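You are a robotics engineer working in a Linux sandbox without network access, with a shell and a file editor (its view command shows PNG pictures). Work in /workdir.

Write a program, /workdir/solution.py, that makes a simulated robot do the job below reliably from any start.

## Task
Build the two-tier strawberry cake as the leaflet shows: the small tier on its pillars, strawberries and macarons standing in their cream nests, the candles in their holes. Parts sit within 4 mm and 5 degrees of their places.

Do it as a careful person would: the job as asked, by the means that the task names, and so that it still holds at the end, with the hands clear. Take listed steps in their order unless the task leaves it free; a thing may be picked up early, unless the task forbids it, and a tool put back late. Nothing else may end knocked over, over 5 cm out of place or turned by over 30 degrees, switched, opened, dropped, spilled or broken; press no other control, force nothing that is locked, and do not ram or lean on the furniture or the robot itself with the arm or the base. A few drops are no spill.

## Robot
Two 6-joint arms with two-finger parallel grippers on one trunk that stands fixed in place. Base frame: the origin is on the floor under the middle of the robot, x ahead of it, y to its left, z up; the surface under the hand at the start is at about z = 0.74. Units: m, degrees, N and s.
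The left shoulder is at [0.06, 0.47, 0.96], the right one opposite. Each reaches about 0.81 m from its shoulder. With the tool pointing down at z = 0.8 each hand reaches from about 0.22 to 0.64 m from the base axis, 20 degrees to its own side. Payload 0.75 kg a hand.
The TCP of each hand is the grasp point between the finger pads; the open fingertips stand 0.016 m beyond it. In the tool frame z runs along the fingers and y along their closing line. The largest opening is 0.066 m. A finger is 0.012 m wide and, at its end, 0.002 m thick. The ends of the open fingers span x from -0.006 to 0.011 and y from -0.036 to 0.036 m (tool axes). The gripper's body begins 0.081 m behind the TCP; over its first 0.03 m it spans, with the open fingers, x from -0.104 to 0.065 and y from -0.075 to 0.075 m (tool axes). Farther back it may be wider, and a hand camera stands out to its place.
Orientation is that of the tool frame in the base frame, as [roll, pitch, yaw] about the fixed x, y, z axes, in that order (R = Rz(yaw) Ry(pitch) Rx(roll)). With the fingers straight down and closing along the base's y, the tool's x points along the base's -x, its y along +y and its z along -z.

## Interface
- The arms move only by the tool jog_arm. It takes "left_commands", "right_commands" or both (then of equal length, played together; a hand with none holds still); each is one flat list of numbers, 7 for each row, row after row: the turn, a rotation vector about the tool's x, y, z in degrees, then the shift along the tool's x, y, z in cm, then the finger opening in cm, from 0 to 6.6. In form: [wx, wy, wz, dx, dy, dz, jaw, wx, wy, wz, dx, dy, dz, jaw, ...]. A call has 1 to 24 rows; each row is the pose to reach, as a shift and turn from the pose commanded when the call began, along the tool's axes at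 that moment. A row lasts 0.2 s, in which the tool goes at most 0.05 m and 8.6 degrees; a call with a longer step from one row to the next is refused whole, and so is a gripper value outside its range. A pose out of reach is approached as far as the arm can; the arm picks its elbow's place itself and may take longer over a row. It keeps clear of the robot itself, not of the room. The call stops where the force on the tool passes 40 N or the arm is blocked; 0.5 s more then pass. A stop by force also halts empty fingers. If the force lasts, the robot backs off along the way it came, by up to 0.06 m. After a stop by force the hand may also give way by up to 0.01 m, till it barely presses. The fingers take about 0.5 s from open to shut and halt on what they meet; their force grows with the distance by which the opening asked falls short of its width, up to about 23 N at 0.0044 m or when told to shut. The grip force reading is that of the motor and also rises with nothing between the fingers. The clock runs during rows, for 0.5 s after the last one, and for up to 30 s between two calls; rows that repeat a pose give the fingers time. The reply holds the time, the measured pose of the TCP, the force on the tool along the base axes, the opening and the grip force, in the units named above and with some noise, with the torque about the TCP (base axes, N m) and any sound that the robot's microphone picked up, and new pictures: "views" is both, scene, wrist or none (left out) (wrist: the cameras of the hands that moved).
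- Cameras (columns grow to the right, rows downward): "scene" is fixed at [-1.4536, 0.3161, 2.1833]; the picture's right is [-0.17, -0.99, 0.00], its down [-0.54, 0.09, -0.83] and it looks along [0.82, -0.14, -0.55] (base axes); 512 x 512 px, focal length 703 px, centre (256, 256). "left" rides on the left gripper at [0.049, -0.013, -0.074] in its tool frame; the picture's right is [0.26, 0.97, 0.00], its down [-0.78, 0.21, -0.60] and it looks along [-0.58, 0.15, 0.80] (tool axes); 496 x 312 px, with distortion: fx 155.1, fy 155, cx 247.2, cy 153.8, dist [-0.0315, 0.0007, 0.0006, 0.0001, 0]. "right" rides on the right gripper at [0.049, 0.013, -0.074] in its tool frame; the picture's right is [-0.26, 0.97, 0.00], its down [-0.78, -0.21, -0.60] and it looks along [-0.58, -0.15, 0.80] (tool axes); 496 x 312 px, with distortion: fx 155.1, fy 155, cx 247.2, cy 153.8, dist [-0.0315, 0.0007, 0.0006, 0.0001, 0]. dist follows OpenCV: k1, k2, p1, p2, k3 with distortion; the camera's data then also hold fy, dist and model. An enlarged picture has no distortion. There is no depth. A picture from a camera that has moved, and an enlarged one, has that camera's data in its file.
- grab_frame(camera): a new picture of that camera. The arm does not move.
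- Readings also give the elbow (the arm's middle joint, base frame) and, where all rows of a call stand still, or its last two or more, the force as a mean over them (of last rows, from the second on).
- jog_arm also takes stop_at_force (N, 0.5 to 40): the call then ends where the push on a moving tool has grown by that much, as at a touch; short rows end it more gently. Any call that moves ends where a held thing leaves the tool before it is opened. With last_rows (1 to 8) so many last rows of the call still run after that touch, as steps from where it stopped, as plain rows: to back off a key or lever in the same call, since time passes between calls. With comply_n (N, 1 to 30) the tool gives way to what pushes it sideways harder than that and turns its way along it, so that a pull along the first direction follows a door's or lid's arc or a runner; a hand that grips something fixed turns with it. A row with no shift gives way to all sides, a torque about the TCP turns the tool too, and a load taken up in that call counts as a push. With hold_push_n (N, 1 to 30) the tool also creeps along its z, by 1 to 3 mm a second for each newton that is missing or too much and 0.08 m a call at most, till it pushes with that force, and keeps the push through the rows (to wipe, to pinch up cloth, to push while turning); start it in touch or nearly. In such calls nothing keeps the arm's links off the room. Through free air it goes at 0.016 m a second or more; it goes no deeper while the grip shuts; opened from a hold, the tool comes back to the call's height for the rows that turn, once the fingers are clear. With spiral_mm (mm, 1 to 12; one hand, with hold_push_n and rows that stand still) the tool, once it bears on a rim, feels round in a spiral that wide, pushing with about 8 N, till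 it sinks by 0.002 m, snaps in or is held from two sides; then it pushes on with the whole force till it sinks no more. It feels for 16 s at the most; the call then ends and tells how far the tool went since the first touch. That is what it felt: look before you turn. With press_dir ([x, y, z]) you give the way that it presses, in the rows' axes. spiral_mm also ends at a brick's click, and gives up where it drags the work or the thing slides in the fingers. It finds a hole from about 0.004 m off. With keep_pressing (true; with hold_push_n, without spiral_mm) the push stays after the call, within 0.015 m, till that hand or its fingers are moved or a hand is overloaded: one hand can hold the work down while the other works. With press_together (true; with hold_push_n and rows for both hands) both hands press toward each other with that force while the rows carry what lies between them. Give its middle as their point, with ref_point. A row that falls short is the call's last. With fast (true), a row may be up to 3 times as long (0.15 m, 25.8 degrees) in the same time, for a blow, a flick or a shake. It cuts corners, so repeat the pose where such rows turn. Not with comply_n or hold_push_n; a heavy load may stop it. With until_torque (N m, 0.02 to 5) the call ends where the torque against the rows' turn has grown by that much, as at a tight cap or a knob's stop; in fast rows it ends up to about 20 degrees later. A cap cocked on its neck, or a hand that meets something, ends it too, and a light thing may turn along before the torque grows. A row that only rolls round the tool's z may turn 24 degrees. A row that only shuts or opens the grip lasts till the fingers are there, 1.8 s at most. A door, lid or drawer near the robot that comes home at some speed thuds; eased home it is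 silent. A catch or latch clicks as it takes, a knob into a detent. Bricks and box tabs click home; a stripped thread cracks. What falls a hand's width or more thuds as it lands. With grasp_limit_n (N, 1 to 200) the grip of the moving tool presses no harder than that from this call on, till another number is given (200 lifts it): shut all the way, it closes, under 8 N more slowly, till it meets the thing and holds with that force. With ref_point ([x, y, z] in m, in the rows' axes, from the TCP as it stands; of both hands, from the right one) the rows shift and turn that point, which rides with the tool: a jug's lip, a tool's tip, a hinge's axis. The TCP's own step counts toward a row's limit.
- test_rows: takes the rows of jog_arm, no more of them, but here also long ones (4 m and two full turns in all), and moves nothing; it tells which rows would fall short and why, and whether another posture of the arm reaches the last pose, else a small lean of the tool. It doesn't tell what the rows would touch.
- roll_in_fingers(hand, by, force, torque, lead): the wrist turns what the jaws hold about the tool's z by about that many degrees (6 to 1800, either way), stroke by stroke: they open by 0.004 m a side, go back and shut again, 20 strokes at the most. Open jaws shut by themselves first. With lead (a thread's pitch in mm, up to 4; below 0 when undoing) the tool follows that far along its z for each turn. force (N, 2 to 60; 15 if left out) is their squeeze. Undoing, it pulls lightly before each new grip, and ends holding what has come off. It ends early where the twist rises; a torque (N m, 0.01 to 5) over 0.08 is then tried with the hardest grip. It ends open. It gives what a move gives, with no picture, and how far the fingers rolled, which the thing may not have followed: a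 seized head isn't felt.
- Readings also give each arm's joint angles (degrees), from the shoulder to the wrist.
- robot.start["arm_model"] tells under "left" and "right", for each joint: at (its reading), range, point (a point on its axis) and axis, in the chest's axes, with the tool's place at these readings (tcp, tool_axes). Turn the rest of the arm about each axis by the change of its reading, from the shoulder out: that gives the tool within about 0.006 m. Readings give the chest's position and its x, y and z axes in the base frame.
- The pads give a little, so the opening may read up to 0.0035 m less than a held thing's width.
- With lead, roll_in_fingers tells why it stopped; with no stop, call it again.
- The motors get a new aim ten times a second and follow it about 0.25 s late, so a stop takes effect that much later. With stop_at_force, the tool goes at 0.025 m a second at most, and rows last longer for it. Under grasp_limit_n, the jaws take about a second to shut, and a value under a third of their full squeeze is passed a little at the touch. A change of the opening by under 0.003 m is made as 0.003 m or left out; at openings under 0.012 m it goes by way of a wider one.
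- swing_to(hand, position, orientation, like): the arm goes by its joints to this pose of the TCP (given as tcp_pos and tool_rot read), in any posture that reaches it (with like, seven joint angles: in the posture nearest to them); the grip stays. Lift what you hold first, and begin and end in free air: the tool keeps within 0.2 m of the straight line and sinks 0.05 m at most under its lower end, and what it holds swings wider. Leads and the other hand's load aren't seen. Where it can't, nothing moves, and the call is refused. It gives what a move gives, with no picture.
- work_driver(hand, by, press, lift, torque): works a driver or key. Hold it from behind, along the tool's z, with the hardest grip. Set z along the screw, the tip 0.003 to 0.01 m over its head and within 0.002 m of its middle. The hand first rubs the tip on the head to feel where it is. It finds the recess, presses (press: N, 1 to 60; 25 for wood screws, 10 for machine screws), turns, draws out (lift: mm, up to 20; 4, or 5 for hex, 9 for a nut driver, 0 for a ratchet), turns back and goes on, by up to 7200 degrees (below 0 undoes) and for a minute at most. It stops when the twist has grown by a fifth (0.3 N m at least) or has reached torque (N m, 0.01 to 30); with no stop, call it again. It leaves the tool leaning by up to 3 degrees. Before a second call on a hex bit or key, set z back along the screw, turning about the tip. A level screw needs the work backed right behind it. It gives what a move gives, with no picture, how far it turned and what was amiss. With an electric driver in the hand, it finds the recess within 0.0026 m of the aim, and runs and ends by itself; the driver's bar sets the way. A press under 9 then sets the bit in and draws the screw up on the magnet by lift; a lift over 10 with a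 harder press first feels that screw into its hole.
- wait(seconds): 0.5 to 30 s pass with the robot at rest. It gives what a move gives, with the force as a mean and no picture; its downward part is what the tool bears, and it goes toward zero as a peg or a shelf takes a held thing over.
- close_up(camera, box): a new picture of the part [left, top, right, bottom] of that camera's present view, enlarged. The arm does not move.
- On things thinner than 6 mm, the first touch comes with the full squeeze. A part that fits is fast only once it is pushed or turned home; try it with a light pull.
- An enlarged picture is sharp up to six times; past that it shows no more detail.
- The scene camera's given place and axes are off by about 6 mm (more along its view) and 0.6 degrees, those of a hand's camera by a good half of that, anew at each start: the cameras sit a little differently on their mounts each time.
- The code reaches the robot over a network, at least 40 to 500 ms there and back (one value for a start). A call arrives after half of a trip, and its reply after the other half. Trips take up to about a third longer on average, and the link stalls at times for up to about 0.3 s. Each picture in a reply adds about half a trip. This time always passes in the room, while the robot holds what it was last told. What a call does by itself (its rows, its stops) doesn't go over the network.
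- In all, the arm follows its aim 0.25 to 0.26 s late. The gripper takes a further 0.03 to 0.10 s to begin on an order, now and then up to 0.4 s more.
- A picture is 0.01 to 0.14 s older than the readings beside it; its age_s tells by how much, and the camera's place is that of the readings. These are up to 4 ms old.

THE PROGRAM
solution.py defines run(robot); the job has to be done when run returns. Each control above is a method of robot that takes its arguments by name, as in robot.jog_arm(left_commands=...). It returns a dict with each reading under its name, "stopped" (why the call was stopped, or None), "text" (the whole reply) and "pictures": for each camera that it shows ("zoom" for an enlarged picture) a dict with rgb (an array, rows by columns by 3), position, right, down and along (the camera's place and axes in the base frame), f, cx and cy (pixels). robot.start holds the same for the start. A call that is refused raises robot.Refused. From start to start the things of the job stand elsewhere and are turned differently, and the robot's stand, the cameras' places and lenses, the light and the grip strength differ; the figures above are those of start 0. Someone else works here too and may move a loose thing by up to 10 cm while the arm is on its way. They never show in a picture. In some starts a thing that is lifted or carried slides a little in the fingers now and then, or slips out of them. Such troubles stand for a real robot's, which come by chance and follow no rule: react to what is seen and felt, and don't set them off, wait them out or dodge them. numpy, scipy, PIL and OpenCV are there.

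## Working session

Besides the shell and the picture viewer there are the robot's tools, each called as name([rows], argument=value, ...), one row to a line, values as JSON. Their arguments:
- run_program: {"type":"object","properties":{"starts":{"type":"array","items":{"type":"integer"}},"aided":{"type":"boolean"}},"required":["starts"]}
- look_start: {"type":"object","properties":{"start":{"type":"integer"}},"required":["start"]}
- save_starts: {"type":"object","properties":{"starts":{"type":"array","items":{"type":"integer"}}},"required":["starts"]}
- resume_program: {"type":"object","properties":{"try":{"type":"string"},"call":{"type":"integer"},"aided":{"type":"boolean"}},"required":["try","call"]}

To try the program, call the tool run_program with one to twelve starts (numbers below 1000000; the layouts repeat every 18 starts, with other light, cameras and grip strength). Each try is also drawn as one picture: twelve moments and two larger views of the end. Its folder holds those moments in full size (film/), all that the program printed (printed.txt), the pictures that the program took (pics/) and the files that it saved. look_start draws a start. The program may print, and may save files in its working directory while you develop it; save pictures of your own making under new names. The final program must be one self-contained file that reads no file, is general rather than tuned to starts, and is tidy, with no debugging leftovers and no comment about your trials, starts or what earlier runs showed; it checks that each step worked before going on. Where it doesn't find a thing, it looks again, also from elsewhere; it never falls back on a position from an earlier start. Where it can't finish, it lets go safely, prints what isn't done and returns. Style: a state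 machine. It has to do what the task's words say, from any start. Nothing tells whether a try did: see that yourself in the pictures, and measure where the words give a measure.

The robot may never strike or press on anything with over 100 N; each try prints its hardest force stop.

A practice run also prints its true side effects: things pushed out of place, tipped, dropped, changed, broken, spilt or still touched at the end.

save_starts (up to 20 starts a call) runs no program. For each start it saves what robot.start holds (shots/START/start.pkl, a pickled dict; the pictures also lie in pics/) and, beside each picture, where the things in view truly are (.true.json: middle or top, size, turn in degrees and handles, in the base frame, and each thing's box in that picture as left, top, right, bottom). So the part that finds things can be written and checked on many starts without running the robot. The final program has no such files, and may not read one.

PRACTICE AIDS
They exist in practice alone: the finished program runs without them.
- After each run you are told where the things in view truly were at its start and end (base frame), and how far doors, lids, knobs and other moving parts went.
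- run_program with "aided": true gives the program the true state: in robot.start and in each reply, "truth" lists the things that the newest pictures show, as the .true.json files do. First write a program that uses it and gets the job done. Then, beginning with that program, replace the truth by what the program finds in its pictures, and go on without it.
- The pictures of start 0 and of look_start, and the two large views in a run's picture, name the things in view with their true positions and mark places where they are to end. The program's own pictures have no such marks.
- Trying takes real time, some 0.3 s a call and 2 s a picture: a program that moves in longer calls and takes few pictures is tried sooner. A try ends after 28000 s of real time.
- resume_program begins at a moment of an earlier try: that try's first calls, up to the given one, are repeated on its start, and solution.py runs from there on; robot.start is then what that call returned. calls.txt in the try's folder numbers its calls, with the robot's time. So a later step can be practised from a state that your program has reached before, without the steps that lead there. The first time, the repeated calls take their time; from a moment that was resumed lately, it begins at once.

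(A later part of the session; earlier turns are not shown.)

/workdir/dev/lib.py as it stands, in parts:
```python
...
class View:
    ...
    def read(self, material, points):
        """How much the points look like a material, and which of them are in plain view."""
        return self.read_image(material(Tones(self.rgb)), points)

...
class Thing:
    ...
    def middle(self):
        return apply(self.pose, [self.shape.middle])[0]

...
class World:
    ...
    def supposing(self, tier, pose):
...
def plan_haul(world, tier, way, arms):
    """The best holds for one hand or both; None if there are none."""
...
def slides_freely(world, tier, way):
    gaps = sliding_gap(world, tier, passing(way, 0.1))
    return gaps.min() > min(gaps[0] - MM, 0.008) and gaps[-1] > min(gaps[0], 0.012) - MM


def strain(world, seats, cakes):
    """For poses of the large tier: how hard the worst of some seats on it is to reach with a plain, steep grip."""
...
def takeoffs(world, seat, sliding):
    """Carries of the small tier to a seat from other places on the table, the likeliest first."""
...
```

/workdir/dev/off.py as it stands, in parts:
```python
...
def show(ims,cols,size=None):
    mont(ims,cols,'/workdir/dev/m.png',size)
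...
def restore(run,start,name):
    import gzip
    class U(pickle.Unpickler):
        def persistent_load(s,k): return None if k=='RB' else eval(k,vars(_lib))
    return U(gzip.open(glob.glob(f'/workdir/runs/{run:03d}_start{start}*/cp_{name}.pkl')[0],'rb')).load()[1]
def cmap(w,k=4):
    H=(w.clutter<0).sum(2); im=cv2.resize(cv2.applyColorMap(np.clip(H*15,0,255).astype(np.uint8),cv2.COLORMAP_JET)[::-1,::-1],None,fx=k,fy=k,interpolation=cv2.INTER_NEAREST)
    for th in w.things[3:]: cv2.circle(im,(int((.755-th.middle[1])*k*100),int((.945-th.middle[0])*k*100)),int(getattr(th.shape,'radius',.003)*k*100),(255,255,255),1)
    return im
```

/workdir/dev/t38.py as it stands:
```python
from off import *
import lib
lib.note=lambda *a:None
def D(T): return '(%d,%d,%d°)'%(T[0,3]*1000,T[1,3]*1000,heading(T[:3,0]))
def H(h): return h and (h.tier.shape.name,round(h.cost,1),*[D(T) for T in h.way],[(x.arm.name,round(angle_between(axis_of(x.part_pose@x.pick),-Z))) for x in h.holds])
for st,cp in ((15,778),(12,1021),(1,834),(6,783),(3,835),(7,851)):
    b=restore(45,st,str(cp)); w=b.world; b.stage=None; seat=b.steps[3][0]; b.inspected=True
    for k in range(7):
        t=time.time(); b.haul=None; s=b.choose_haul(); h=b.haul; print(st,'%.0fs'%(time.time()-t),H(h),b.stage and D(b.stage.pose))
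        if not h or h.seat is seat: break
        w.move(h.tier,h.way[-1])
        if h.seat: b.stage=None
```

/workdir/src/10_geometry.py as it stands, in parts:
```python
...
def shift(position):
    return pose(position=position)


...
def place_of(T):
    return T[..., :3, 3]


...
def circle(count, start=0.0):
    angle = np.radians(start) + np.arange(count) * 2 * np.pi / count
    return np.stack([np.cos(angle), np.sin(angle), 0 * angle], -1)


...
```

```bash
cd /workdir/dev; cat > t39.py <<'E'
exec(open('t38.py').read().split('for st,cp')[0])
b=restore(45,15,'778'); w=b.world; seat=b.steps[3][0]; cake=w.cake
print([(t.shape.name if hasattr(t.shape,'name') else '?',np.round(t.middle[:2]*1000).astype(int).tolist()) for t in w.things[3:] if not t.seat])
st=list(islice(takeoffs(w,seat,False),8)); print([(D(c.way[0]),round(c.cost,1)) for c in st])
for dist in (.04,.08,.11,.14):
  for offset in dist*circle(8)[[0,1,7,2]]:
    goal=shift(w.cake_origin+offset-place_of(cake.pose))@cake.pose
    a=(strain(w,[seat],goal[None])[0].round(1),slides_freely(w,cake,[cake.pose,goal]),bool(plan_haul(w,cake,[cake.pose,goal],w.arms)))
    with w.supposing(cake,goal): tk=[(D(c.way[0]),round(c.cost,1)) for c in islice(takeoffs(w,seat,True),2)]
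    print(D(goal),*a,tk)
show([cmap(w)],1)
E
timeout 550 python3 t39.py
```

```text
[('large tier', [383, -97]), ('small tier', [398, -421]), ('?', [467, 178]), ('strawberry', [524, 319]), ('?', [597, 153]), ('?', [596, 205]), ('?', [596, 256]), ('candle', [567, -516]), ('?', [567, -516]), ('candle', [567, -469]), ('?', [567, -469]), ('candle', [568, -331]), ('?', [568, -331]), ('candle', [567, -423]), ('?', [567, -423]), ('candle', [568, -378]), ('?', [568, -378]), ('?', [620, -345]), ('?', [617, -398]), ('?', [617, -449]), ('?', [618, -501]), ('?', [596, 101])]
[('(295,160,-96°)', np.float64(5.0)), ('(295,180,-96°)', np.float64(4.7)), ('(310,140,-96°)', np.float64(3.6)), ('(295,140,-96°)', np.float64(5.5)), ('(310,120,-111°)', np.float64(4.6)), ('(310,200,-96°)', np.float64(3.3)), ('(310,220,-96°)', np.float64(3.8)), ('(310,180,-96°)', np.float64(3.3))]
(423,-96,8°) 0.6 True False []
(411,-68,8°) 0.6 False False []
(411,-124,8°) 0.7 True True []
(383,-56,8°) 0.6 False True []
(463,-96,8°) 0.6 True True []
(440,-40,8°) 0.5 False False [('(310,-219,-81°)', np.float64(6.7)), ('(310,-239,-81°)', np.float64(5.1))]
(440,-153,8°) 0.7 True True [('(310,40,-96°)', np.float64(3.7)), ('(310,40,-81°)', np.float64(6.6))]
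(383,-16,8°) 0.5 False False []
(493,-96,8°) 0.6 True True [('(310,-219,-81°)', np.float64(4.4)), ('(295,-199,-96°)', np.float64(3.7))]
(461,-18,8°) 0.4 False False [('(310,-219,-81°)', np.float64(4.6)), ('(325,-199,-81°)', np.float64(3.1))]
(461,-174,8°) 20.0 True True [('(310,0,-81°)', np.float64(5.3))]
(383,13,8°) 0.4 False False []
(523,-96,8°) 1.8 True True [('(325,-199,-81°)', np.float64(3.4)), ('(310,-219,-81°)', np.float64(6.6))]
(482,2,8°) 0.4 False False [('(355,-199,-81°)', np.float64(2.8)), ('(310,-219,-81°)', np.float64(4.6))]
(482,-195,8°) 20.0 False True [('(295,-79,-96°)', np.float64(7.5)), ('(295,-99,-96°)', np.float64(6.3))]
(383,43,8°) 0.4 False False [('(310,-219,-81°)', np.float64(4.7)), ('(340,-199,-66°)', np.float64(4.1))]
```

View /workdir/dev/m.png

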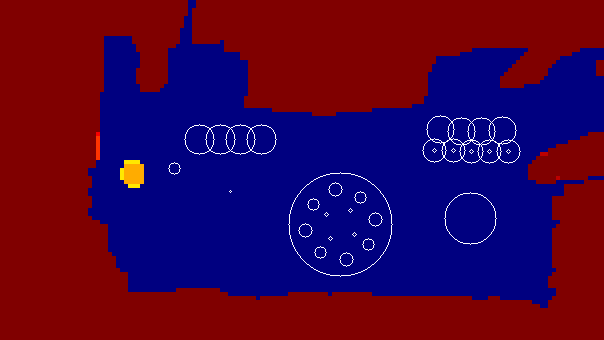

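```bash
cd /workdir; wc -l src/*.py; cat dev/build.sh; cat dev/t38.py; cat dev/t39.py; cat dev/e0.py
```

```text
   122 src/10_geometry.py
   268 src/20_arm.py
   187 src/30_vision.py
   212 src/40_shapes.py
   130 src/50_calibration.py
   249 src/55_world.py
   137 src/60_search.py
   205 src/65_looking.py
   182 src/70_planning.py
   249 src/80_handling.py
   346 src/85_hauling.py
   339 src/90_builder.py
  2626 total
#!/bin/bash
# usage: dev/build.sh [experiment.py]  -> solution.py
cd /workdir; python3 - "$@" <<'P'
import glob,sys
parts=[open(f).read().strip('\n') for f in sorted(glob.glob('src/*.py'))]
lib='\n\n\n'.join(parts)+'\n'
open('dev/lib.py','w').write(lib)
if len(sys.argv)>1: lib+='\n\n'+open('dev/devtools.py').read()+'\n\n'+open(sys.argv[1]).read()
open('solution.py','w').write(lib); compile(lib,'solution.py','exec')
P
from off import *
import lib
lib.note=lambda *a:None
def D(T): return '(%d,%d,%d°)'%(T[0,3]*1000,T[1,3]*1000,heading(T[:3,0]))
def H(h): return h and (h.tier.shape.name,round(h.cost,1),*[D(T) for T in h.way],[(x.arm.name,round(angle_between(axis_of(x.part_pose@x.pick),-Z))) for x in h.holds])
for st,cp in ((15,778),(12,1021),(1,834),(6,783),(3,835),(7,851)):
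    b=restore(45,st,str(cp)); w=b.world; b.stage=None; seat=b.steps[3][0]; b.inspected=True
    for k in range(7):
        t=time.time(); b.haul=None; s=b.choose_haul(); h=b.haul; print(st,'%.0fs'%(time.time()-t),H(h),b.stage and D(b.stage.pose))
        if not h or h.seat is seat: break
        w.move(h.tier,h.way[-1])
        if h.seat: b.stage=None
exec(open('t38.py').read().split('for st,cp')[0])
b=restore(45,15,'778'); w=b.world; seat=b.steps[3][0]; cake=w.cake
print([(t.shape.name if hasattr(t.shape,'name') else '?',np.round(t.middle[:2]*1000).astype(int).tolist()) for t in w.things[3:] if not t.seat])
st=list(islice(takeoffs(w,seat,False),8)); print([(D(c.way[0]),round(c.cost,1)) for c in st])
for dist in (.04,.08,.11,.14):
  for offset in dist*circle(8)[[0,1,7,2]]:
    goal=shift(w.cake_origin+offset-place_of(cake.pose))@cake.pose
    a=(strain(w,[seat],goal[None])[0].round(1),slides_freely(w,cake,[cake.pose,goal]),bool(plan_haul(w,cake,[cake.pose,goal],w.arms)))
    with w.supposing(cake,goal): tk=[(D(c.way[0]),round(c.cost,1)) for c in islice(takeoffs(w,seat,True),2)]
    print(D(goal),*a,tk)
show([cmap(w)],1)
MOST_TROUBLES=14
```

```bash
cd /workdir; cat src/85_hauling.py
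```

```text
# ---------------------------------------------------------------------------
# Moving the tiers: the small one by its handles, the large one by its pillars
# ---------------------------------------------------------------------------

SMALL_TIER_MASS = 0.24
LEEWAY = 0.04           # how far from where it stood the large tier is left
CARRY_HEIGHT = 0.953    # of the small tier's top, clear of the pillars
AXLE = 0.032            # drawn by a handle, the small tier turns about a point this far beyond its middle
HANDLE_HEIGHT = 0.026   # of the grip on a handle, over the table
SPAN = 0.166            # from that grip to the foot of the other handle


class Haul:
    """One hand or both move a tier through some poses; to a seat, or along the table."""

    def __init__(self, tier, way, holds):
        self.tier, self.way, self.holds = tier, way, holds
        self.cost = sum(hold.cost for hold in holds)
        self.seat = None
        self.taken = False
        self.aim = way[0]                       # the pose that the hands are told to give the tier
        self.tools = {}                         # each tool's pose in the tier's frame

    def lead(self, *aims, speed=0.04, learn=0.0):
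        way = passing([self.aim, *aims], speed)
        follow({arm: arm.joints_along(way @ tool) for arm, tool in self.tools.items()}, learn=learn)
        self.aim = aims[-1]
        for hold in self.holds:
            check_hold(hold)

    def felt(self, corrections=np.eye(4)):
        """The tier's pose as the hands' poses tell it."""
        now, own = corrections @ [arm.tool for arm in self.tools], np.array(list(self.tools.values()))
        if len(own) == 1:
            return now[0] @ invert(own[0])
        now, own = (frame_along(ends[1] - ends[0], ends.mean(0)) for ends in (place_of(now), place_of(own)))
        return now @ invert(own)


def passing(way, speed):
    """The poses of the rows that lead through some poses."""
    return np.concatenate([blend(a, b, soft_shares(a, b, speed)) for a, b in zip(way, way[1:])])


def skid(way, axles):
    """How far some points of a tier go sideways along a way. That twists its handle out of a single hand."""
    path = passing(way, 0.1)
    return np.abs(np.sum(np.diff(apply(path, axles), axis=0) * path[1:, None, :3, 1], -1)).sum(0)


def holds_on(world, arm, tier, part, way, alone):
    """The best few ways in which a hand can hold a part of a tier all along a way."""
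    picks, widths, costs = GRIPS[part.shape].plain(np.inf if part is tier else 0.3)
    local = invert(tier.pose) @ part.pose @ picks
    q = arm.solve(passing(way, 0.2)[:, None] @ local)
    costs = np.where(arm.within_limits(q).all(0) & (np.abs(np.diff(q, axis=0)).max((0, 2)) < 15),
                     costs + awkwardness(q).max(0) + 2 * world.bad_luck(way[0] @ local), np.inf)
    if alone:
        costs += skid(way, -AXLE * np.outer(np.sign(local[:, 0, 3]), X)) / 0.02
    for end in (way[0], way[-1]):
        good = np.isfinite(costs)
        with world.supposing(tier, end):
            costs[good] += stance_costs(world, arm, part, end @ local[good], widths[good], 0) / 2
    best = np.argsort(costs)[:min(np.isfinite(costs).sum(), 12)]
    spheres = body_spheres(arm, q[::3, best], widths[best])
    gaps = np.minimum(world.clearance(spheres, ignore=world.stack(tier)), world.clutter_clearance(spheres)).min(0)
    return [Move(costs[k], arm, part, None, part.pose, picks[k], picks[k], widths[k]) for k in best[gaps > 0.003]]


def plan_haul(world, tier, way, arms):
    """The best holds for one hand or both; None if there are none."""
    parts = [tier] if tier is world.small_tier else [thing for thing in world.parts(PILLAR) if thing.seat]
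    choices = []
    for arm in arms:
        choices.append([hold for part in parts for hold in holds_on(world, arm, tier, part, way, len(arms) == 1)])
        if not choices[-1]:
            return None
    for holds in sorted(product(*choices), key=lambda holds: sum(hold.cost for hold in holds)):
        if len(holds) == 1 or fit_together(*holds):
            return Haul(tier, way, holds)


def fit_together(one, other):
    if norm(place_of(one.part_pose @ one.pick) - place_of(other.part_pose @ other.pick)) < 0.08:
        return False
    these, those = (body_spheres(hold.arm, hold.postures, hold.width + SPARE) for hold in (one, other))
    return spheres_apart(these, those.reshape(-1, 4)).min() > 0.025


def sliding_gap(world, tier, path):
    """How near a tier comes to other things as it slides along a path."""
    rim = as_spheres(apply(path, tier.shape.rim))
    rim[..., 2] = TABLE + 0.02
    gaps = [thing.distance(rim[..., :3] - low * Z).min(-1) for thing in world.things for low in (0, 0.014)
            if thing not in world.stack(tier)]
    return np.min(gaps + [world.clutter_clearance(rim) + 0.01], 0)


def slides_freely(world, tier, way):
    gaps = sliding_gap(world, tier, passing(way, 0.1))
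    return gaps.min() > min(gaps[0] - MM, 0.008) and gaps[-1] > min(gaps[0], 0.012) - MM


def strain(world, seats, cakes):
    """For poses of the large tier: how hard the worst of some seats on it is to reach with a plain, steep grip."""
    worst = np.zeros(len(cakes))
    for seat in seats:
        both = seat.shape is SMALL_TIER
        tools = seat.local @ GRIPS[seat.shape].plain(1 if both else 0.1)[0]
        tools = cakes[:, None] @ tools[angle_between(axis_of(tools), -Z) < (35 if both else 50)]
        costs = []
        for arm in world.arms:
            q = arm.solve(shift(np.outer([0, 0.04], Z))[:, None, None] @ tools)
            costs.append(np.where(arm.within_limits(q), awkwardness(q), 20).max(0).min(1))
        worst = np.maximum(worst, np.max(costs, 0) if both else np.min(costs, 0))
    return worst


def is_beyond(world, limit):
    return norm(place_of(world.cake.pose) - world.cake_origin) > limit + 0.005


def plan_shift(world, seats, limit):
    """Both hands slide the large tier, to within a limit of where it stood, so that they can reach some seats on it."""
    cake = world.cake
    offsets = lattice((-0.12, -0.06, 0), (0.04, 0.06, 0), 0.01).reshape(-1, 3)
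    goals = shift(world.cake_origin + offsets[norm(offsets) <= limit] - place_of(cake.pose)) @ cake.pose
    gains = (strain(world, seats, shift(0.003 * X) @ cake.pose[None]) + 30 * is_beyond(world, limit)
             - strain(world, seats, shift(0.008 * X) @ goals) - norm(place_of(goals) - place_of(cake.pose)) / 0.07 - 1)
    for goal in goals[np.argsort(-gains)[:min(np.sum(gains > 0), 60)]]:
        haul = slides_freely(world, cake, [cake.pose, goal]) and plan_haul(world, cake, [cake.pose, goal], world.arms)
        if haul:
            return haul


def at_height(T, height):
    return shift((height - place_of(T)[2]) * Z) @ T


def plan_carry(world, seat):
    tier = world.small_tier
    way = [tier.pose, at_height(tier.pose, CARRY_HEIGHT), at_height(seat.pose, CARRY_HEIGHT), seat.pose]
    haul = (seat.tier or sliding_gap(world, tier, seat.pose) > 0.008) and plan_haul(world, tier, way, world.arms)
    if haul:
        haul.seat = seat
        return haul


def table_poses(world, yaws):
    """Free poses of the small tier on the table before the robot, and how near each is to other things."""
    x, y, yaw = combinations(np.arange(0.25, 0.5, 0.015), np.arange(-0.34, 0.35, 0.02), yaws)
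    poses = shift(np.column_stack([x, y, 0 * x + TABLE - SMALL_TIER.foot])) @ turn(2, yaw)
    gaps = sliding_gap(world, world.small_tier, poses)
    return poses[gaps > 0.012], gaps[gaps > 0.012]


def takeoffs(world, seat, sliding):
    """Carries of the small tier to a seat from other places on the table, the likeliest first."""
    tier = world.small_tier
    poses, gaps = table_poses(world, heading(seat.pose[:3, 0]) + np.arange(-60, 61, 15))
    reach = np.max([norm(apply(poses, [0.16 * X, -0.16 * X]) - arm.shoulder).min(1) for arm in world.arms], 0)
    steps = place_of(poses) - place_of(tier.pose)
    past_cake = world.cake.distance(tier.middle + np.multiply.outer(np.linspace(0, 1, 8), steps)).min(0) < 0.03
    costs = (sliding * (norm(steps) + past_cake) + 5 * np.maximum(reach - 0.6, 0) + 3 * np.maximum(0.03 - gaps, 0)
             + angle_between(poses[:, :3, 0], seat.pose[:3, 0]) / 1000 + world.random.uniform(0, 0.03, len(poses)))
    for start in poses[np.argsort(costs)[:60]]:
        with world.supposing(tier, start):
            carry = plan_carry(world, seat)
        if carry:
            yield carry


def sliding_ways(world, start, goal):
    """First those of a trailer (turn, go straight, turn), then any with a detour."""
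    for axle, backward in product(shift(np.outer([AXLE, -AXLE], X)), (0, 180)):
        ends = place_of(np.array([start, goal]) @ axle)
        yield [start, *shift(ends) @ turn(2, heading(ends[1] - ends[0]) + backward) @ invert(axle), goal]
    angle = heading((goal @ invert(start))[:3, 0])
    for attempt in range(60):
        detour = np.append(world.random.normal(0, min(attempt // 2, 12) / 250, 2), 0)
        share = world.random.uniform(0, 1) if attempt > 1 else 0.5
        whole = angle - 360 * np.sign(angle) * (attempt % 2 and abs(angle) > 130)
        middle = shift((place_of(goal) - place_of(start)) / 2 + detour) @ start
        yield [start, middle @ turn(2, np.clip(share * whole, -170, 170)), goal]


def plan_slide(world, seat):
    """One hand slides the small tier to where both can take it to a seat."""
    tier, best = world.small_tier, None
    for carry in islice(takeoffs(world, seat, sliding=True), 12):
        if carry.cost < cost_of(best) > 6:
            ways = (way for way in sliding_ways(world, tier.pose, carry.way[0]) if slides_freely(world, tier, way))
            slides = (plan_haul(world, tier, way, [nearest_arm(world, tier.middle)]) for way in ways)
            for slide in islice(filter(None, slides), 5):
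                slide.cost = slide.cost / 2 + carry.cost
                best = min(best, slide, key=cost_of)
    return best


def plan_small_tier(world, seat, fussy):
    """Carry the small tier to its seat, or slide it first. If it can't face as the leaflet shows, it faces backward."""
    for _ in range(2):
        carry = plan_carry(world, seat)
        slide = cost_of(carry) > fussy and not world.small_tier.seat and plan_slide(world, seat)
        if carry or slide:
            return min(carry, slide, key=cost_of)
        seat.local = seat.local @ turn(2, 180)


def plan_room(world, seat):
    """Slide the large tier so that the hands find room to take the small one. Returns that haul, and where the small
    tier is to go then: to its seat, or to a place on the table if the large one has to come back first."""
    cake = world.cake
    stages = [Seat(SMALL_TIER, None, carry.way[0], 0) for carry in islice(takeoffs(world, seat, sliding=False), 8)]
    stages.sort(key=lambda stage: -sliding_gap(world, world.small_tier, stage.pose))
    for distance, target in [(LEEWAY, seat), *product((0.08, 0.11, 0.14), stages[:2])]:
        for offset in distance * circle(8)[[0, 1, 7, 2, 6, 3, 5, 4]]:
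            goal = shift(world.cake_origin + offset - place_of(cake.pose)) @ cake.pose
            haul = (strain(world, [seat], goal[None])[0] < 5 and slides_freely(world, cake, [cake.pose, goal])
                    and plan_haul(world, cake, [cake.pose, goal], world.arms))
            with world.supposing(cake, shift(-0.15 * offset) @ goal):
                if haul and plan_small_tier(world, target, np.inf):
                    return haul, target
    return None, seat


def take_tier(world, haul):
    for arm in world.arms:
        world.travel(arm, PARK)
    for hold in haul.holds:
        come_near(world, hold)
    for hold in haul.holds:
        close_on(hold)
        haul.tools[hold.arm] = invert(grip_of(hold) @ invert(hold.part.pose) @ haul.tier.pose)
    haul.aim, haul.taken = haul.felt(), True


def slide_tier(world, haul):
    """The small tier is eased up a little. The large one drags, so each leg of its way makes up for the last one's lag."""
    if haul.tier is world.small_tier:
        for goal in haul.way[1:]:
            haul.lead(shift(MM * Z) @ goal)
    else:
        for goal in blend(*haul.way, np.array([0.35, 0.7, 1])):
            lag = as_nudge(invert(haul.felt()) @ haul.aim) * [1, 1, 0, 0, 0, 1]
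            haul.lead(goal @ nudge(np.clip(lag, -10, 10)))


def carry_tier(haul, goal):
    """Up, across and down to a goal."""
    unseat(haul.tier)
    for arm in haul.tools:
        arm.load = SMALL_TIER_MASS / 2
    for T in (haul.aim, goal):
        haul.lead(at_height(T, CARRY_HEIGHT), speed=0.06, learn=0.3)
    haul.lead(goal, learn=0.4)


def lay_down(world, haul, arm):
    """The small tier hangs from one hand: stand it on its other handle and tip it flat, where it was if it leans there."""
    tool, goal = haul.tools[arm], haul.way[0]
    haul.tools = {arm: tool}
    world.travel(world.other(arm), PARK)
    offset = place_of(invert(goal) @ arm.tool) - place_of(tool)
    leans = norm(offset[:2]) < 0.02 and offset[2] < 0.11
    first = np.arcsin((offset[2] + HANDLE_HEIGHT) / SPAN) if leans else np.pi / 2
    tilts = first - ease(np.linspace(0, 1, 20)) * max(first - 0.6, 0)
    inward = np.outer((np.cos(first) if leans else 1) - np.cos(tilts), -np.sign(tool[0, 3]) * X)
    arc = shift(SPAN * (inward + np.outer(np.sin(tilts), Z)) - HANDLE_HEIGHT * Z) @ tool
    if not leans:
        arm.load = SMALL_TIER_MASS
        goal = hang_over_table(world, arm, np.array([tool, arc[-1], arc[10], arc[0]]))
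        arm.glide(goal @ arc[0], speed=0.03)
    arm.load = SMALL_TIER_MASS / 2
    arm.follow(arm.joints_along(goal @ arc))
    arm.glide(goal @ tool, speed=0.03)
    haul.way = [goal]


def hang_over_table(world, arm, tools):
    """Take the hanging tier over a free place where the hand can have those poses in its frame; returns that place."""
    poses, gaps = table_poses(world, np.arange(0, 360, 15))
    gaps = np.minimum(gaps, sliding_gap(world, world.small_tier, poses @ shift(-0.04 * np.sign(tools[0, 0, 3]) * X)))
    q = arm.solve(poses[:, None] @ tools)
    good = arm.within_limits(q).all(1) & (gaps > 0.012)
    poses, gaps, q = poses[good], gaps[good], q[good]
    costs = norm(q[:, -1] - arm.q) / 100 + awkwardness(q).max(1) / 2 + 30 * np.maximum(0.04 - gaps, 0)
    for k in np.argsort(costs)[:100]:
        way = passing([arm.tool, *(at_height(T, CARRY_HEIGHT + 0.1) for T in (arm.tool, poses[k] @ tools[-1]))], 0.06)
        if world.room(arm, q[k])[:2].min() > 0.005 and arm.within_limits(arm.solve(way), slack=3).all():
            arm.follow(arm.joints_along(way))
            return poses[k]
    raise Trouble('there is no place to lay the small tier down')


def sight_hands(world, haul):
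    """The corrections of the hands' poses that their views of the large tier call for."""
    haul.tier.pose = haul.felt()
    for arm in haul.tools:
        try:
            yield anchor(world, arm, world.cake, place_of(arm.tool) - 0.06 * Z)
        except Astray:
            yield np.eye(4)


def line_up_tier(haul, hover, corrections):
    """Come straight down to a pose over the pillars again and again, till both hands are there."""
    for attempt in range(5):
        felt = haul.felt(corrections)
        miss = as_nudge(invert(hover) @ felt)
        note('tier line', miss)
        if attempt and np.all(np.abs(miss) < np.array([0.6, 0.6, 1.5, 9, 0.7, 0.6]) * (1 + attempt / 4)):
            return
        haul.lead(*shift([[-0.008, 0, 0.013], [0, 0, 0.013], [0, 0, 0]]) @ hover @ invert(felt) @ haul.aim)


def seat_tier(world, haul):
    """Set the mouths of the sockets lightly on the pillars; they take the tier in as the fingers let go."""
    seat, corrections, drift = haul.seat, np.array(list(sight_hands(world, haul))), np.zeros(3)
    for attempt in range(4):
        line_up_tier(haul, shift((seat.depth + 0.007) * Z - drift) @ seat.pose, corrections)
        hover = haul.aim
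        haul.lead(shift(-0.006 * Z) @ hover)
        miss = (place_of(haul.felt(corrections)) - place_of(seat.pose)) * [1, 1, 0]
        note('tier down', drift / MM, (place_of(haul.felt(corrections)) - place_of(seat.pose)) / MM)
        if norm(miss) < (1.1 + 0.3 * attempt) * MM or attempt == 3:
            break
        drift += 0.7 * miss
        haul.lead(hover)


def leave_tier(world, haul):
    felt = haul.felt()
    level = shift([*place_of(felt)[:2], place_of(haul.way[0])[2]]) @ turn(2, heading(felt[:3, 0]))
    if haul.seat and haul.seat.tier and norm(place_of(felt) - place_of(haul.seat.pose)) < 0.04:
        haul.tier.seat, level = haul.seat, haul.seat.pose
    world.move(haul.tier, level)
    for arm in haul.tools:
        arm.load = 0.0
    send({arm: [arm.resting_aim()] * 2 for arm in haul.tools})
    for arm in haul.tools:
        arm.jaw = arm.width + SPARE
    send({arm: [arm.aim] * 5 for arm in haul.tools})
    for arm in haul.tools:
        retreat(arm, arm.tool)
    haul.tools = {}
```

```bash
cd /workdir; cat src/90_builder.py
```

```text
# ---------------------------------------------------------------------------
# The state machine
# ---------------------------------------------------------------------------

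MOST_STATES = 600
MOST_TROUBLES = 45
MOST_MOVES = 8          # for one seat
MOST_HAULS = 16


def leaflet(cake, small_tier):
    """The seats of each step, in the leaflet's order."""
    on_edge = shift(MACARON.radius * Z) @ turn(1, 90)
    return [[Seat(PILLAR, cake, hole @ shift(-0.05 * Z), 0.05) for hole in HOLES],
            [Seat(STRAWBERRY, cake, nest, NEST_HEIGHT) for nest in ROUND_NESTS],
            [Seat(MACARON, cake, nest @ on_edge, NEST_HEIGHT) for nest in SQUARE_NESTS],
            [Seat(SMALL_TIER, cake, shift(0.105 * Z) @ turn(2, -90), 0.01)],
            [Seat(STRAWBERRY, small_tier, np.eye(4), NEST_HEIGHT)],
            [Seat(CANDLE, small_tier, hole, -CANDLE.foot) for hole in CANDLE_HOLES]]


class Builder:
    """Each state is a method that does one thing and returns the next state. Trouble leads to 'recover'."""

    def __init__(self, robot):
        self.world = World(robot)
        self.steps = []
        self.move = self.haul = None            # what the hands are at
        self.stage = None                       # a place on the table where the small tier is to wait
        self.trouble = None
        self.spots = []                         # where to look for missing parts, the likeliest first
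        self.doubts = set()                     # tiers that must be measured anew
        self.inspected = True                   # nothing has happened to the cake since it was last looked over
        self.counts = Counter()

    def run(self):
        state = self.calibrate
        while state:
            try:
                note('STATE', self, state.__name__)
                state = state()
            except (Trouble, self.world.arms[0].robot.Refused) as trouble:
                print(f'{state.__name__}: {trouble}')
                note('TROUBLE', state.__name__, trouble)
                self.trouble = trouble
                self.count('troubles')
                state = self.recover
            if state and (self.count('states') > MOST_STATES or self.counts['troubles'] > MOST_TROUBLES):
                state = self.finish

    def count(self, what):
        self.counts[what] += 1
        return self.counts[what]

    # Getting to know the table

    def calibrate(self):
        world = self.world
        world.cake = Thing(LARGE_TIER, calibrate(world))
        world.cake_origin = place_of(world.cake.pose)
        world.things.append(world.cake)
        return self.survey

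    def survey(self):
        world = self.world
        lost = world.small_tier in self.doubts and not world.small_tier.seat
        views = survey(world, 70 * (self.count('surveys') - 1), seek_tier=lost)
        self.steps = self.steps or leaflet(world.cake, world.small_tier)
        world.seats = sum(self.steps, [])
        for shape in PARTS:
            for part in find_parts(world, shape, views, *BENCH, world.missing(shape)):
                add_part(world, part)
        self.spots = [np.mean([part.middle for part in world.parts(shape)], 0) for shape in PARTS
                      if 0 < world.missing(shape) < shape.count and shape.rack]
        return self.choose

    def search(self):
        """Look for missing parts where they were last, then all over the table, then survey it anew."""
        world = self.world
        if not self.spots:
            sweep = self.count('sweeps')
            if sweep > 4:
                print('parts are missing')
                return self.finish
            if sweep % 2:
                return self.survey
            self.spots = list(lattice((0.3, -0.44, TABLE), (0.68, 0.44, TABLE), 0.18).reshape(-1, 3))
        seek_parts(world, [shape for shape in PARTS if world.missing(shape)], self.spots.pop(0), 0.13)
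        return self.choose

    def lose(self, part):
        """A part is not where it was: it will be sought round there."""
        self.world.forget(part)
        spot = np.append(part.middle[:2], TABLE + 0.02)
        self.spots = [spot, spot, *(spot + 0.13 * circle(4))]

    def examine(self):
        part = self.move.part
        self.move = None
        self.lose(part)
        for found in seek_parts(self.world, [part.shape], part.middle, 0.025):
            found.measured = True
            return self.choose
        self.world.phantoms.append(part.middle)
        return self.choose

    def locate(self):
        """Measure the tiers that are in doubt."""
        world, tier = self.world, self.world.small_tier
        if world.cake in self.doubts:
            moved = locate_cake(world)
            world.cake_origin = world.cake_origin + moved * (norm(moved) > 0.02)
            self.doubts.remove(world.cake)
        if tier in self.doubts:
            misses = self.count('looks for the small tier') - 1
            if misses > 1:
                unseat(tier)
            if misses % 3 == 2 and not self.move:
                return self.dead_end('the small tier is lost')
            if tier.seat:
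                check_seat(world, tier, [])
            else:
                locate_small_tier(world)
            self.doubts.remove(tier)
            del self.counts['looks for the small tier']
        return self.carry if self.move else self.choose

    def inspect(self):
        inspect_cake(self.world)
        self.inspected = True
        return self.choose

    # Deciding what to do next

    def choose(self):
        world = self.world
        self.move = self.haul = None
        if self.doubts:
            return self.locate
        if any(world.missing(shape) for shape in PARTS):
            return self.search
        step = next((step for step in self.steps if not all(seat.part for seat in step)), None)
        if step and step[0].shape is SMALL_TIER:
            return self.choose_haul
        if step:
            return self.choose_move(step)
        return self.finish if self.inspected else self.inspect

    def choose_move(self, step):
        world, shape = self.world, step[0].shape
        loose = [part for part in world.parts(shape) if not (part.seat and part.seat.part is part)]
        supplier = nearest_arm(world, np.mean([part.middle for part in loose], 0))
        step = sorted(step, key=lambda seat: -norm(place_of(seat.pose) - supplier.shoulder))
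        free = [seat for seat in step if not seat.part]
        shiftable = shape is not PILLAR and not world.small_tier.seat and self.counts['hauls'] < MOST_HAULS
        if shiftable and strain(world, free, world.cake.pose[None])[0] > 2:
            self.haul = plan_shift(world, free, np.inf)
            if self.haul:
                return self.take_tier
        planner = Planner(world)
        for seat in free:
            handed_on = [later.part for later in step[step.index(seat):] if later.part]
            self.move = plan_filling(planner, seat, loose, handed_on, [other for other in free if other is not seat])
            if self.move and self.counts[seat] < MOST_MOVES:
                self.counts[seat] += self.move.part.measured
                return self.reach if self.move.part.measured else self.examine
        self.move = None
        return self.dead_end(f'no way to set a {shape.name} into its seat')

    def choose_haul(self):
        world, seat = self.world, self.steps[3][0]
        if self.counts['hauls'] >= MOST_HAULS:
            return self.dead_end('the small tier could not be set on its pillars')
        if not (self.stage or world.small_tier.seat) and (is_beyond(world, LEEWAY) or not self.counts['rooms']):
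            self.haul = plan_shift(world, [seat], LEEWAY)
        if not (self.haul or self.stage or self.inspected):
            return self.inspect
        self.haul = self.haul or plan_small_tier(world, self.stage or seat, 6 + 2 * self.counts['hauls'])
        if not self.haul:
            self.count('rooms')
            self.haul, target = plan_room(world, seat)
            self.stage = None if target is seat else target
        return self.take_tier if self.haul else self.dead_end('no way to bring the small tier')

    def dead_end(self, reason):
        """Look at everything anew before giving up."""
        print(reason)
        if self.count('dead ends') > 3:
            return self.finish
        for part in [part for shape in PARTS for part in self.world.parts(shape) if not part.seat]:
            self.world.forget(part)
        self.doubts = {self.world.cake, self.world.small_tier}
        self.counts['hauls'] //= 2
        return self.survey

    # One part

    def reach(self):
        self.world.make_way(self.move.arm, self.move.postures)
        come_near(self.world, self.move)
        return self.grasp

    def grasp(self):
        close_on(self.move)
        lift(self.move)
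        return self.carry

    def carry(self):
        move = self.move
        postures = bring_over(self.world, move)
        if not move.seat.tier:
            set_on_table(move)
            return self.release
        post_observer(self.world, move.arm, move.seat, postures)
        return self.insert

    def insert(self):
        self.inspected = False
        line_up(self.world, self.move)
        lower(self.move)
        return self.release

    def release(self):
        let_go(self.move)
        return self.check if self.move.seat.tier else self.choose

    def check(self):
        world, move = self.world, self.move
        if not check_seat(world, move.part, [anchored_view(world, arm, move.seat, move.part) for arm in world.arms]):
            print(f'a {move.part.shape.name} does not sit well')
            world.failures.append(move.goal)
        return self.choose

    # A tier

    def take_tier(self):
        self.count('hauls')
        take_tier(self.world, self.haul)
        self.inspected = self.inspected and self.haul.tier is not self.world.cake and not self.haul.seat
        return self.carry_tier if self.haul.seat else self.slide_tier

    def slide_tier(self):
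        slide_tier(self.world, self.haul)
        return self.leave_tier

    def carry_tier(self):
        haul, seat = self.haul, self.haul.seat
        if seat is self.stage:
            carry_tier(haul, seat.pose)
            self.stage = None
        else:
            carry_tier(haul, shift((seat.depth + 0.009) * Z) @ seat.pose)
            seat_tier(self.world, haul)
        return self.leave_tier

    def return_tier(self):
        """Set the small tier down again, with both hands or with the one that still has it."""
        haul = self.haul
        holders = [hold.arm for hold in haul.holds if holds_yet(hold)]
        if len(holders) == 2:
            haul.aim = haul.felt()
            carry_tier(haul, haul.way[0])
        elif holders:
            lay_down(self.world, haul, holders[0])
        return self.leave_tier

    def leave_tier(self):
        haul, self.haul = self.haul, None
        self.doubts |= {haul.tier, self.world.cake} if haul.seat else {haul.tier}
        leave_tier(self.world, haul)
        return self.choose

    # When something went wrong, and the end

    def recover(self):
        world, move, haul = self.world, self.move, self.haul
        astray = getattr(self.trouble, 'thing', None)
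        self.trouble = None
        if not self.steps:
            return self.survey if world.cake else self.calibrate
        if astray in (world.cake, world.small_tier):
            self.doubts |= {astray, world.cake} if astray.seat else {astray}
        if haul:
            self.doubts |= {haul.tier}
            world.failures += [hold.part_pose @ hold.pick for hold in haul.holds]
            if haul.taken:
                return self.return_tier if haul.seat and self.count(haul) < 4 else self.leave_tier
            self.haul = None
        if move and move.arm.held:
            return self.recover_held
        self.move = None
        if move and not astray:
            world.failures.append(move.goal if move.goal is not None else move.part_pose @ move.pick)
        if astray and isinstance(astray.shape, Part) and not (haul and astray.seat):
            self.lose(astray)
        for arm in world.arms:
            back_off(world, arm)
        return self.choose

    def recover_held(self):
        """Try the same seat again, then set the part down elsewhere. If it has dropped, it will be sought."""
        world, move = self.world, self.move
        arm, part = move.arm, move.part
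        arm.set_jaw(0)
        part.pose = arm.tool @ arm.grip
        if arm.width < EMPTY:
            print(f'a {part.shape.name} has dropped')
            arm.held, self.move, self.inspected = None, None, False
            self.lose(part)
            back_off(world, arm)
            return self.choose
        move.width = arm.width
        setbacks = self.count(move)
        move.seat.setbacks += 1
        if setbacks > 6:
            return self.finish
        raise_clear(world, arm)
        if setbacks > 2:
            world.failures.append(move.seat.pose @ move.place)
            divert(world, move)
        return self.locate if self.doubts else self.carry

    def finish(self):
        """Let go of everything, take the hands clear and tell what is left undone."""
        for arm in self.world.arms:
            for action in (put_down, back_off, lambda world, arm: world.travel(arm, PARK)):
                try:
                    action(self.world, arm)
                except (Trouble, arm.robot.Refused) as trouble:
                    print(f'finish: {trouble}')
        undone = Counter(seat.shape.name for seat in self.world.seats if not seat.part)
        if undone or not self.steps or not self.inspected:
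            print('Not done:', ', '.join(f'{count} x {name}' for name, count in undone.items()) or 'the cake is unchecked')
        else:
            print('The cake is built.')


def run(robot):
    Builder(robot).run()
```

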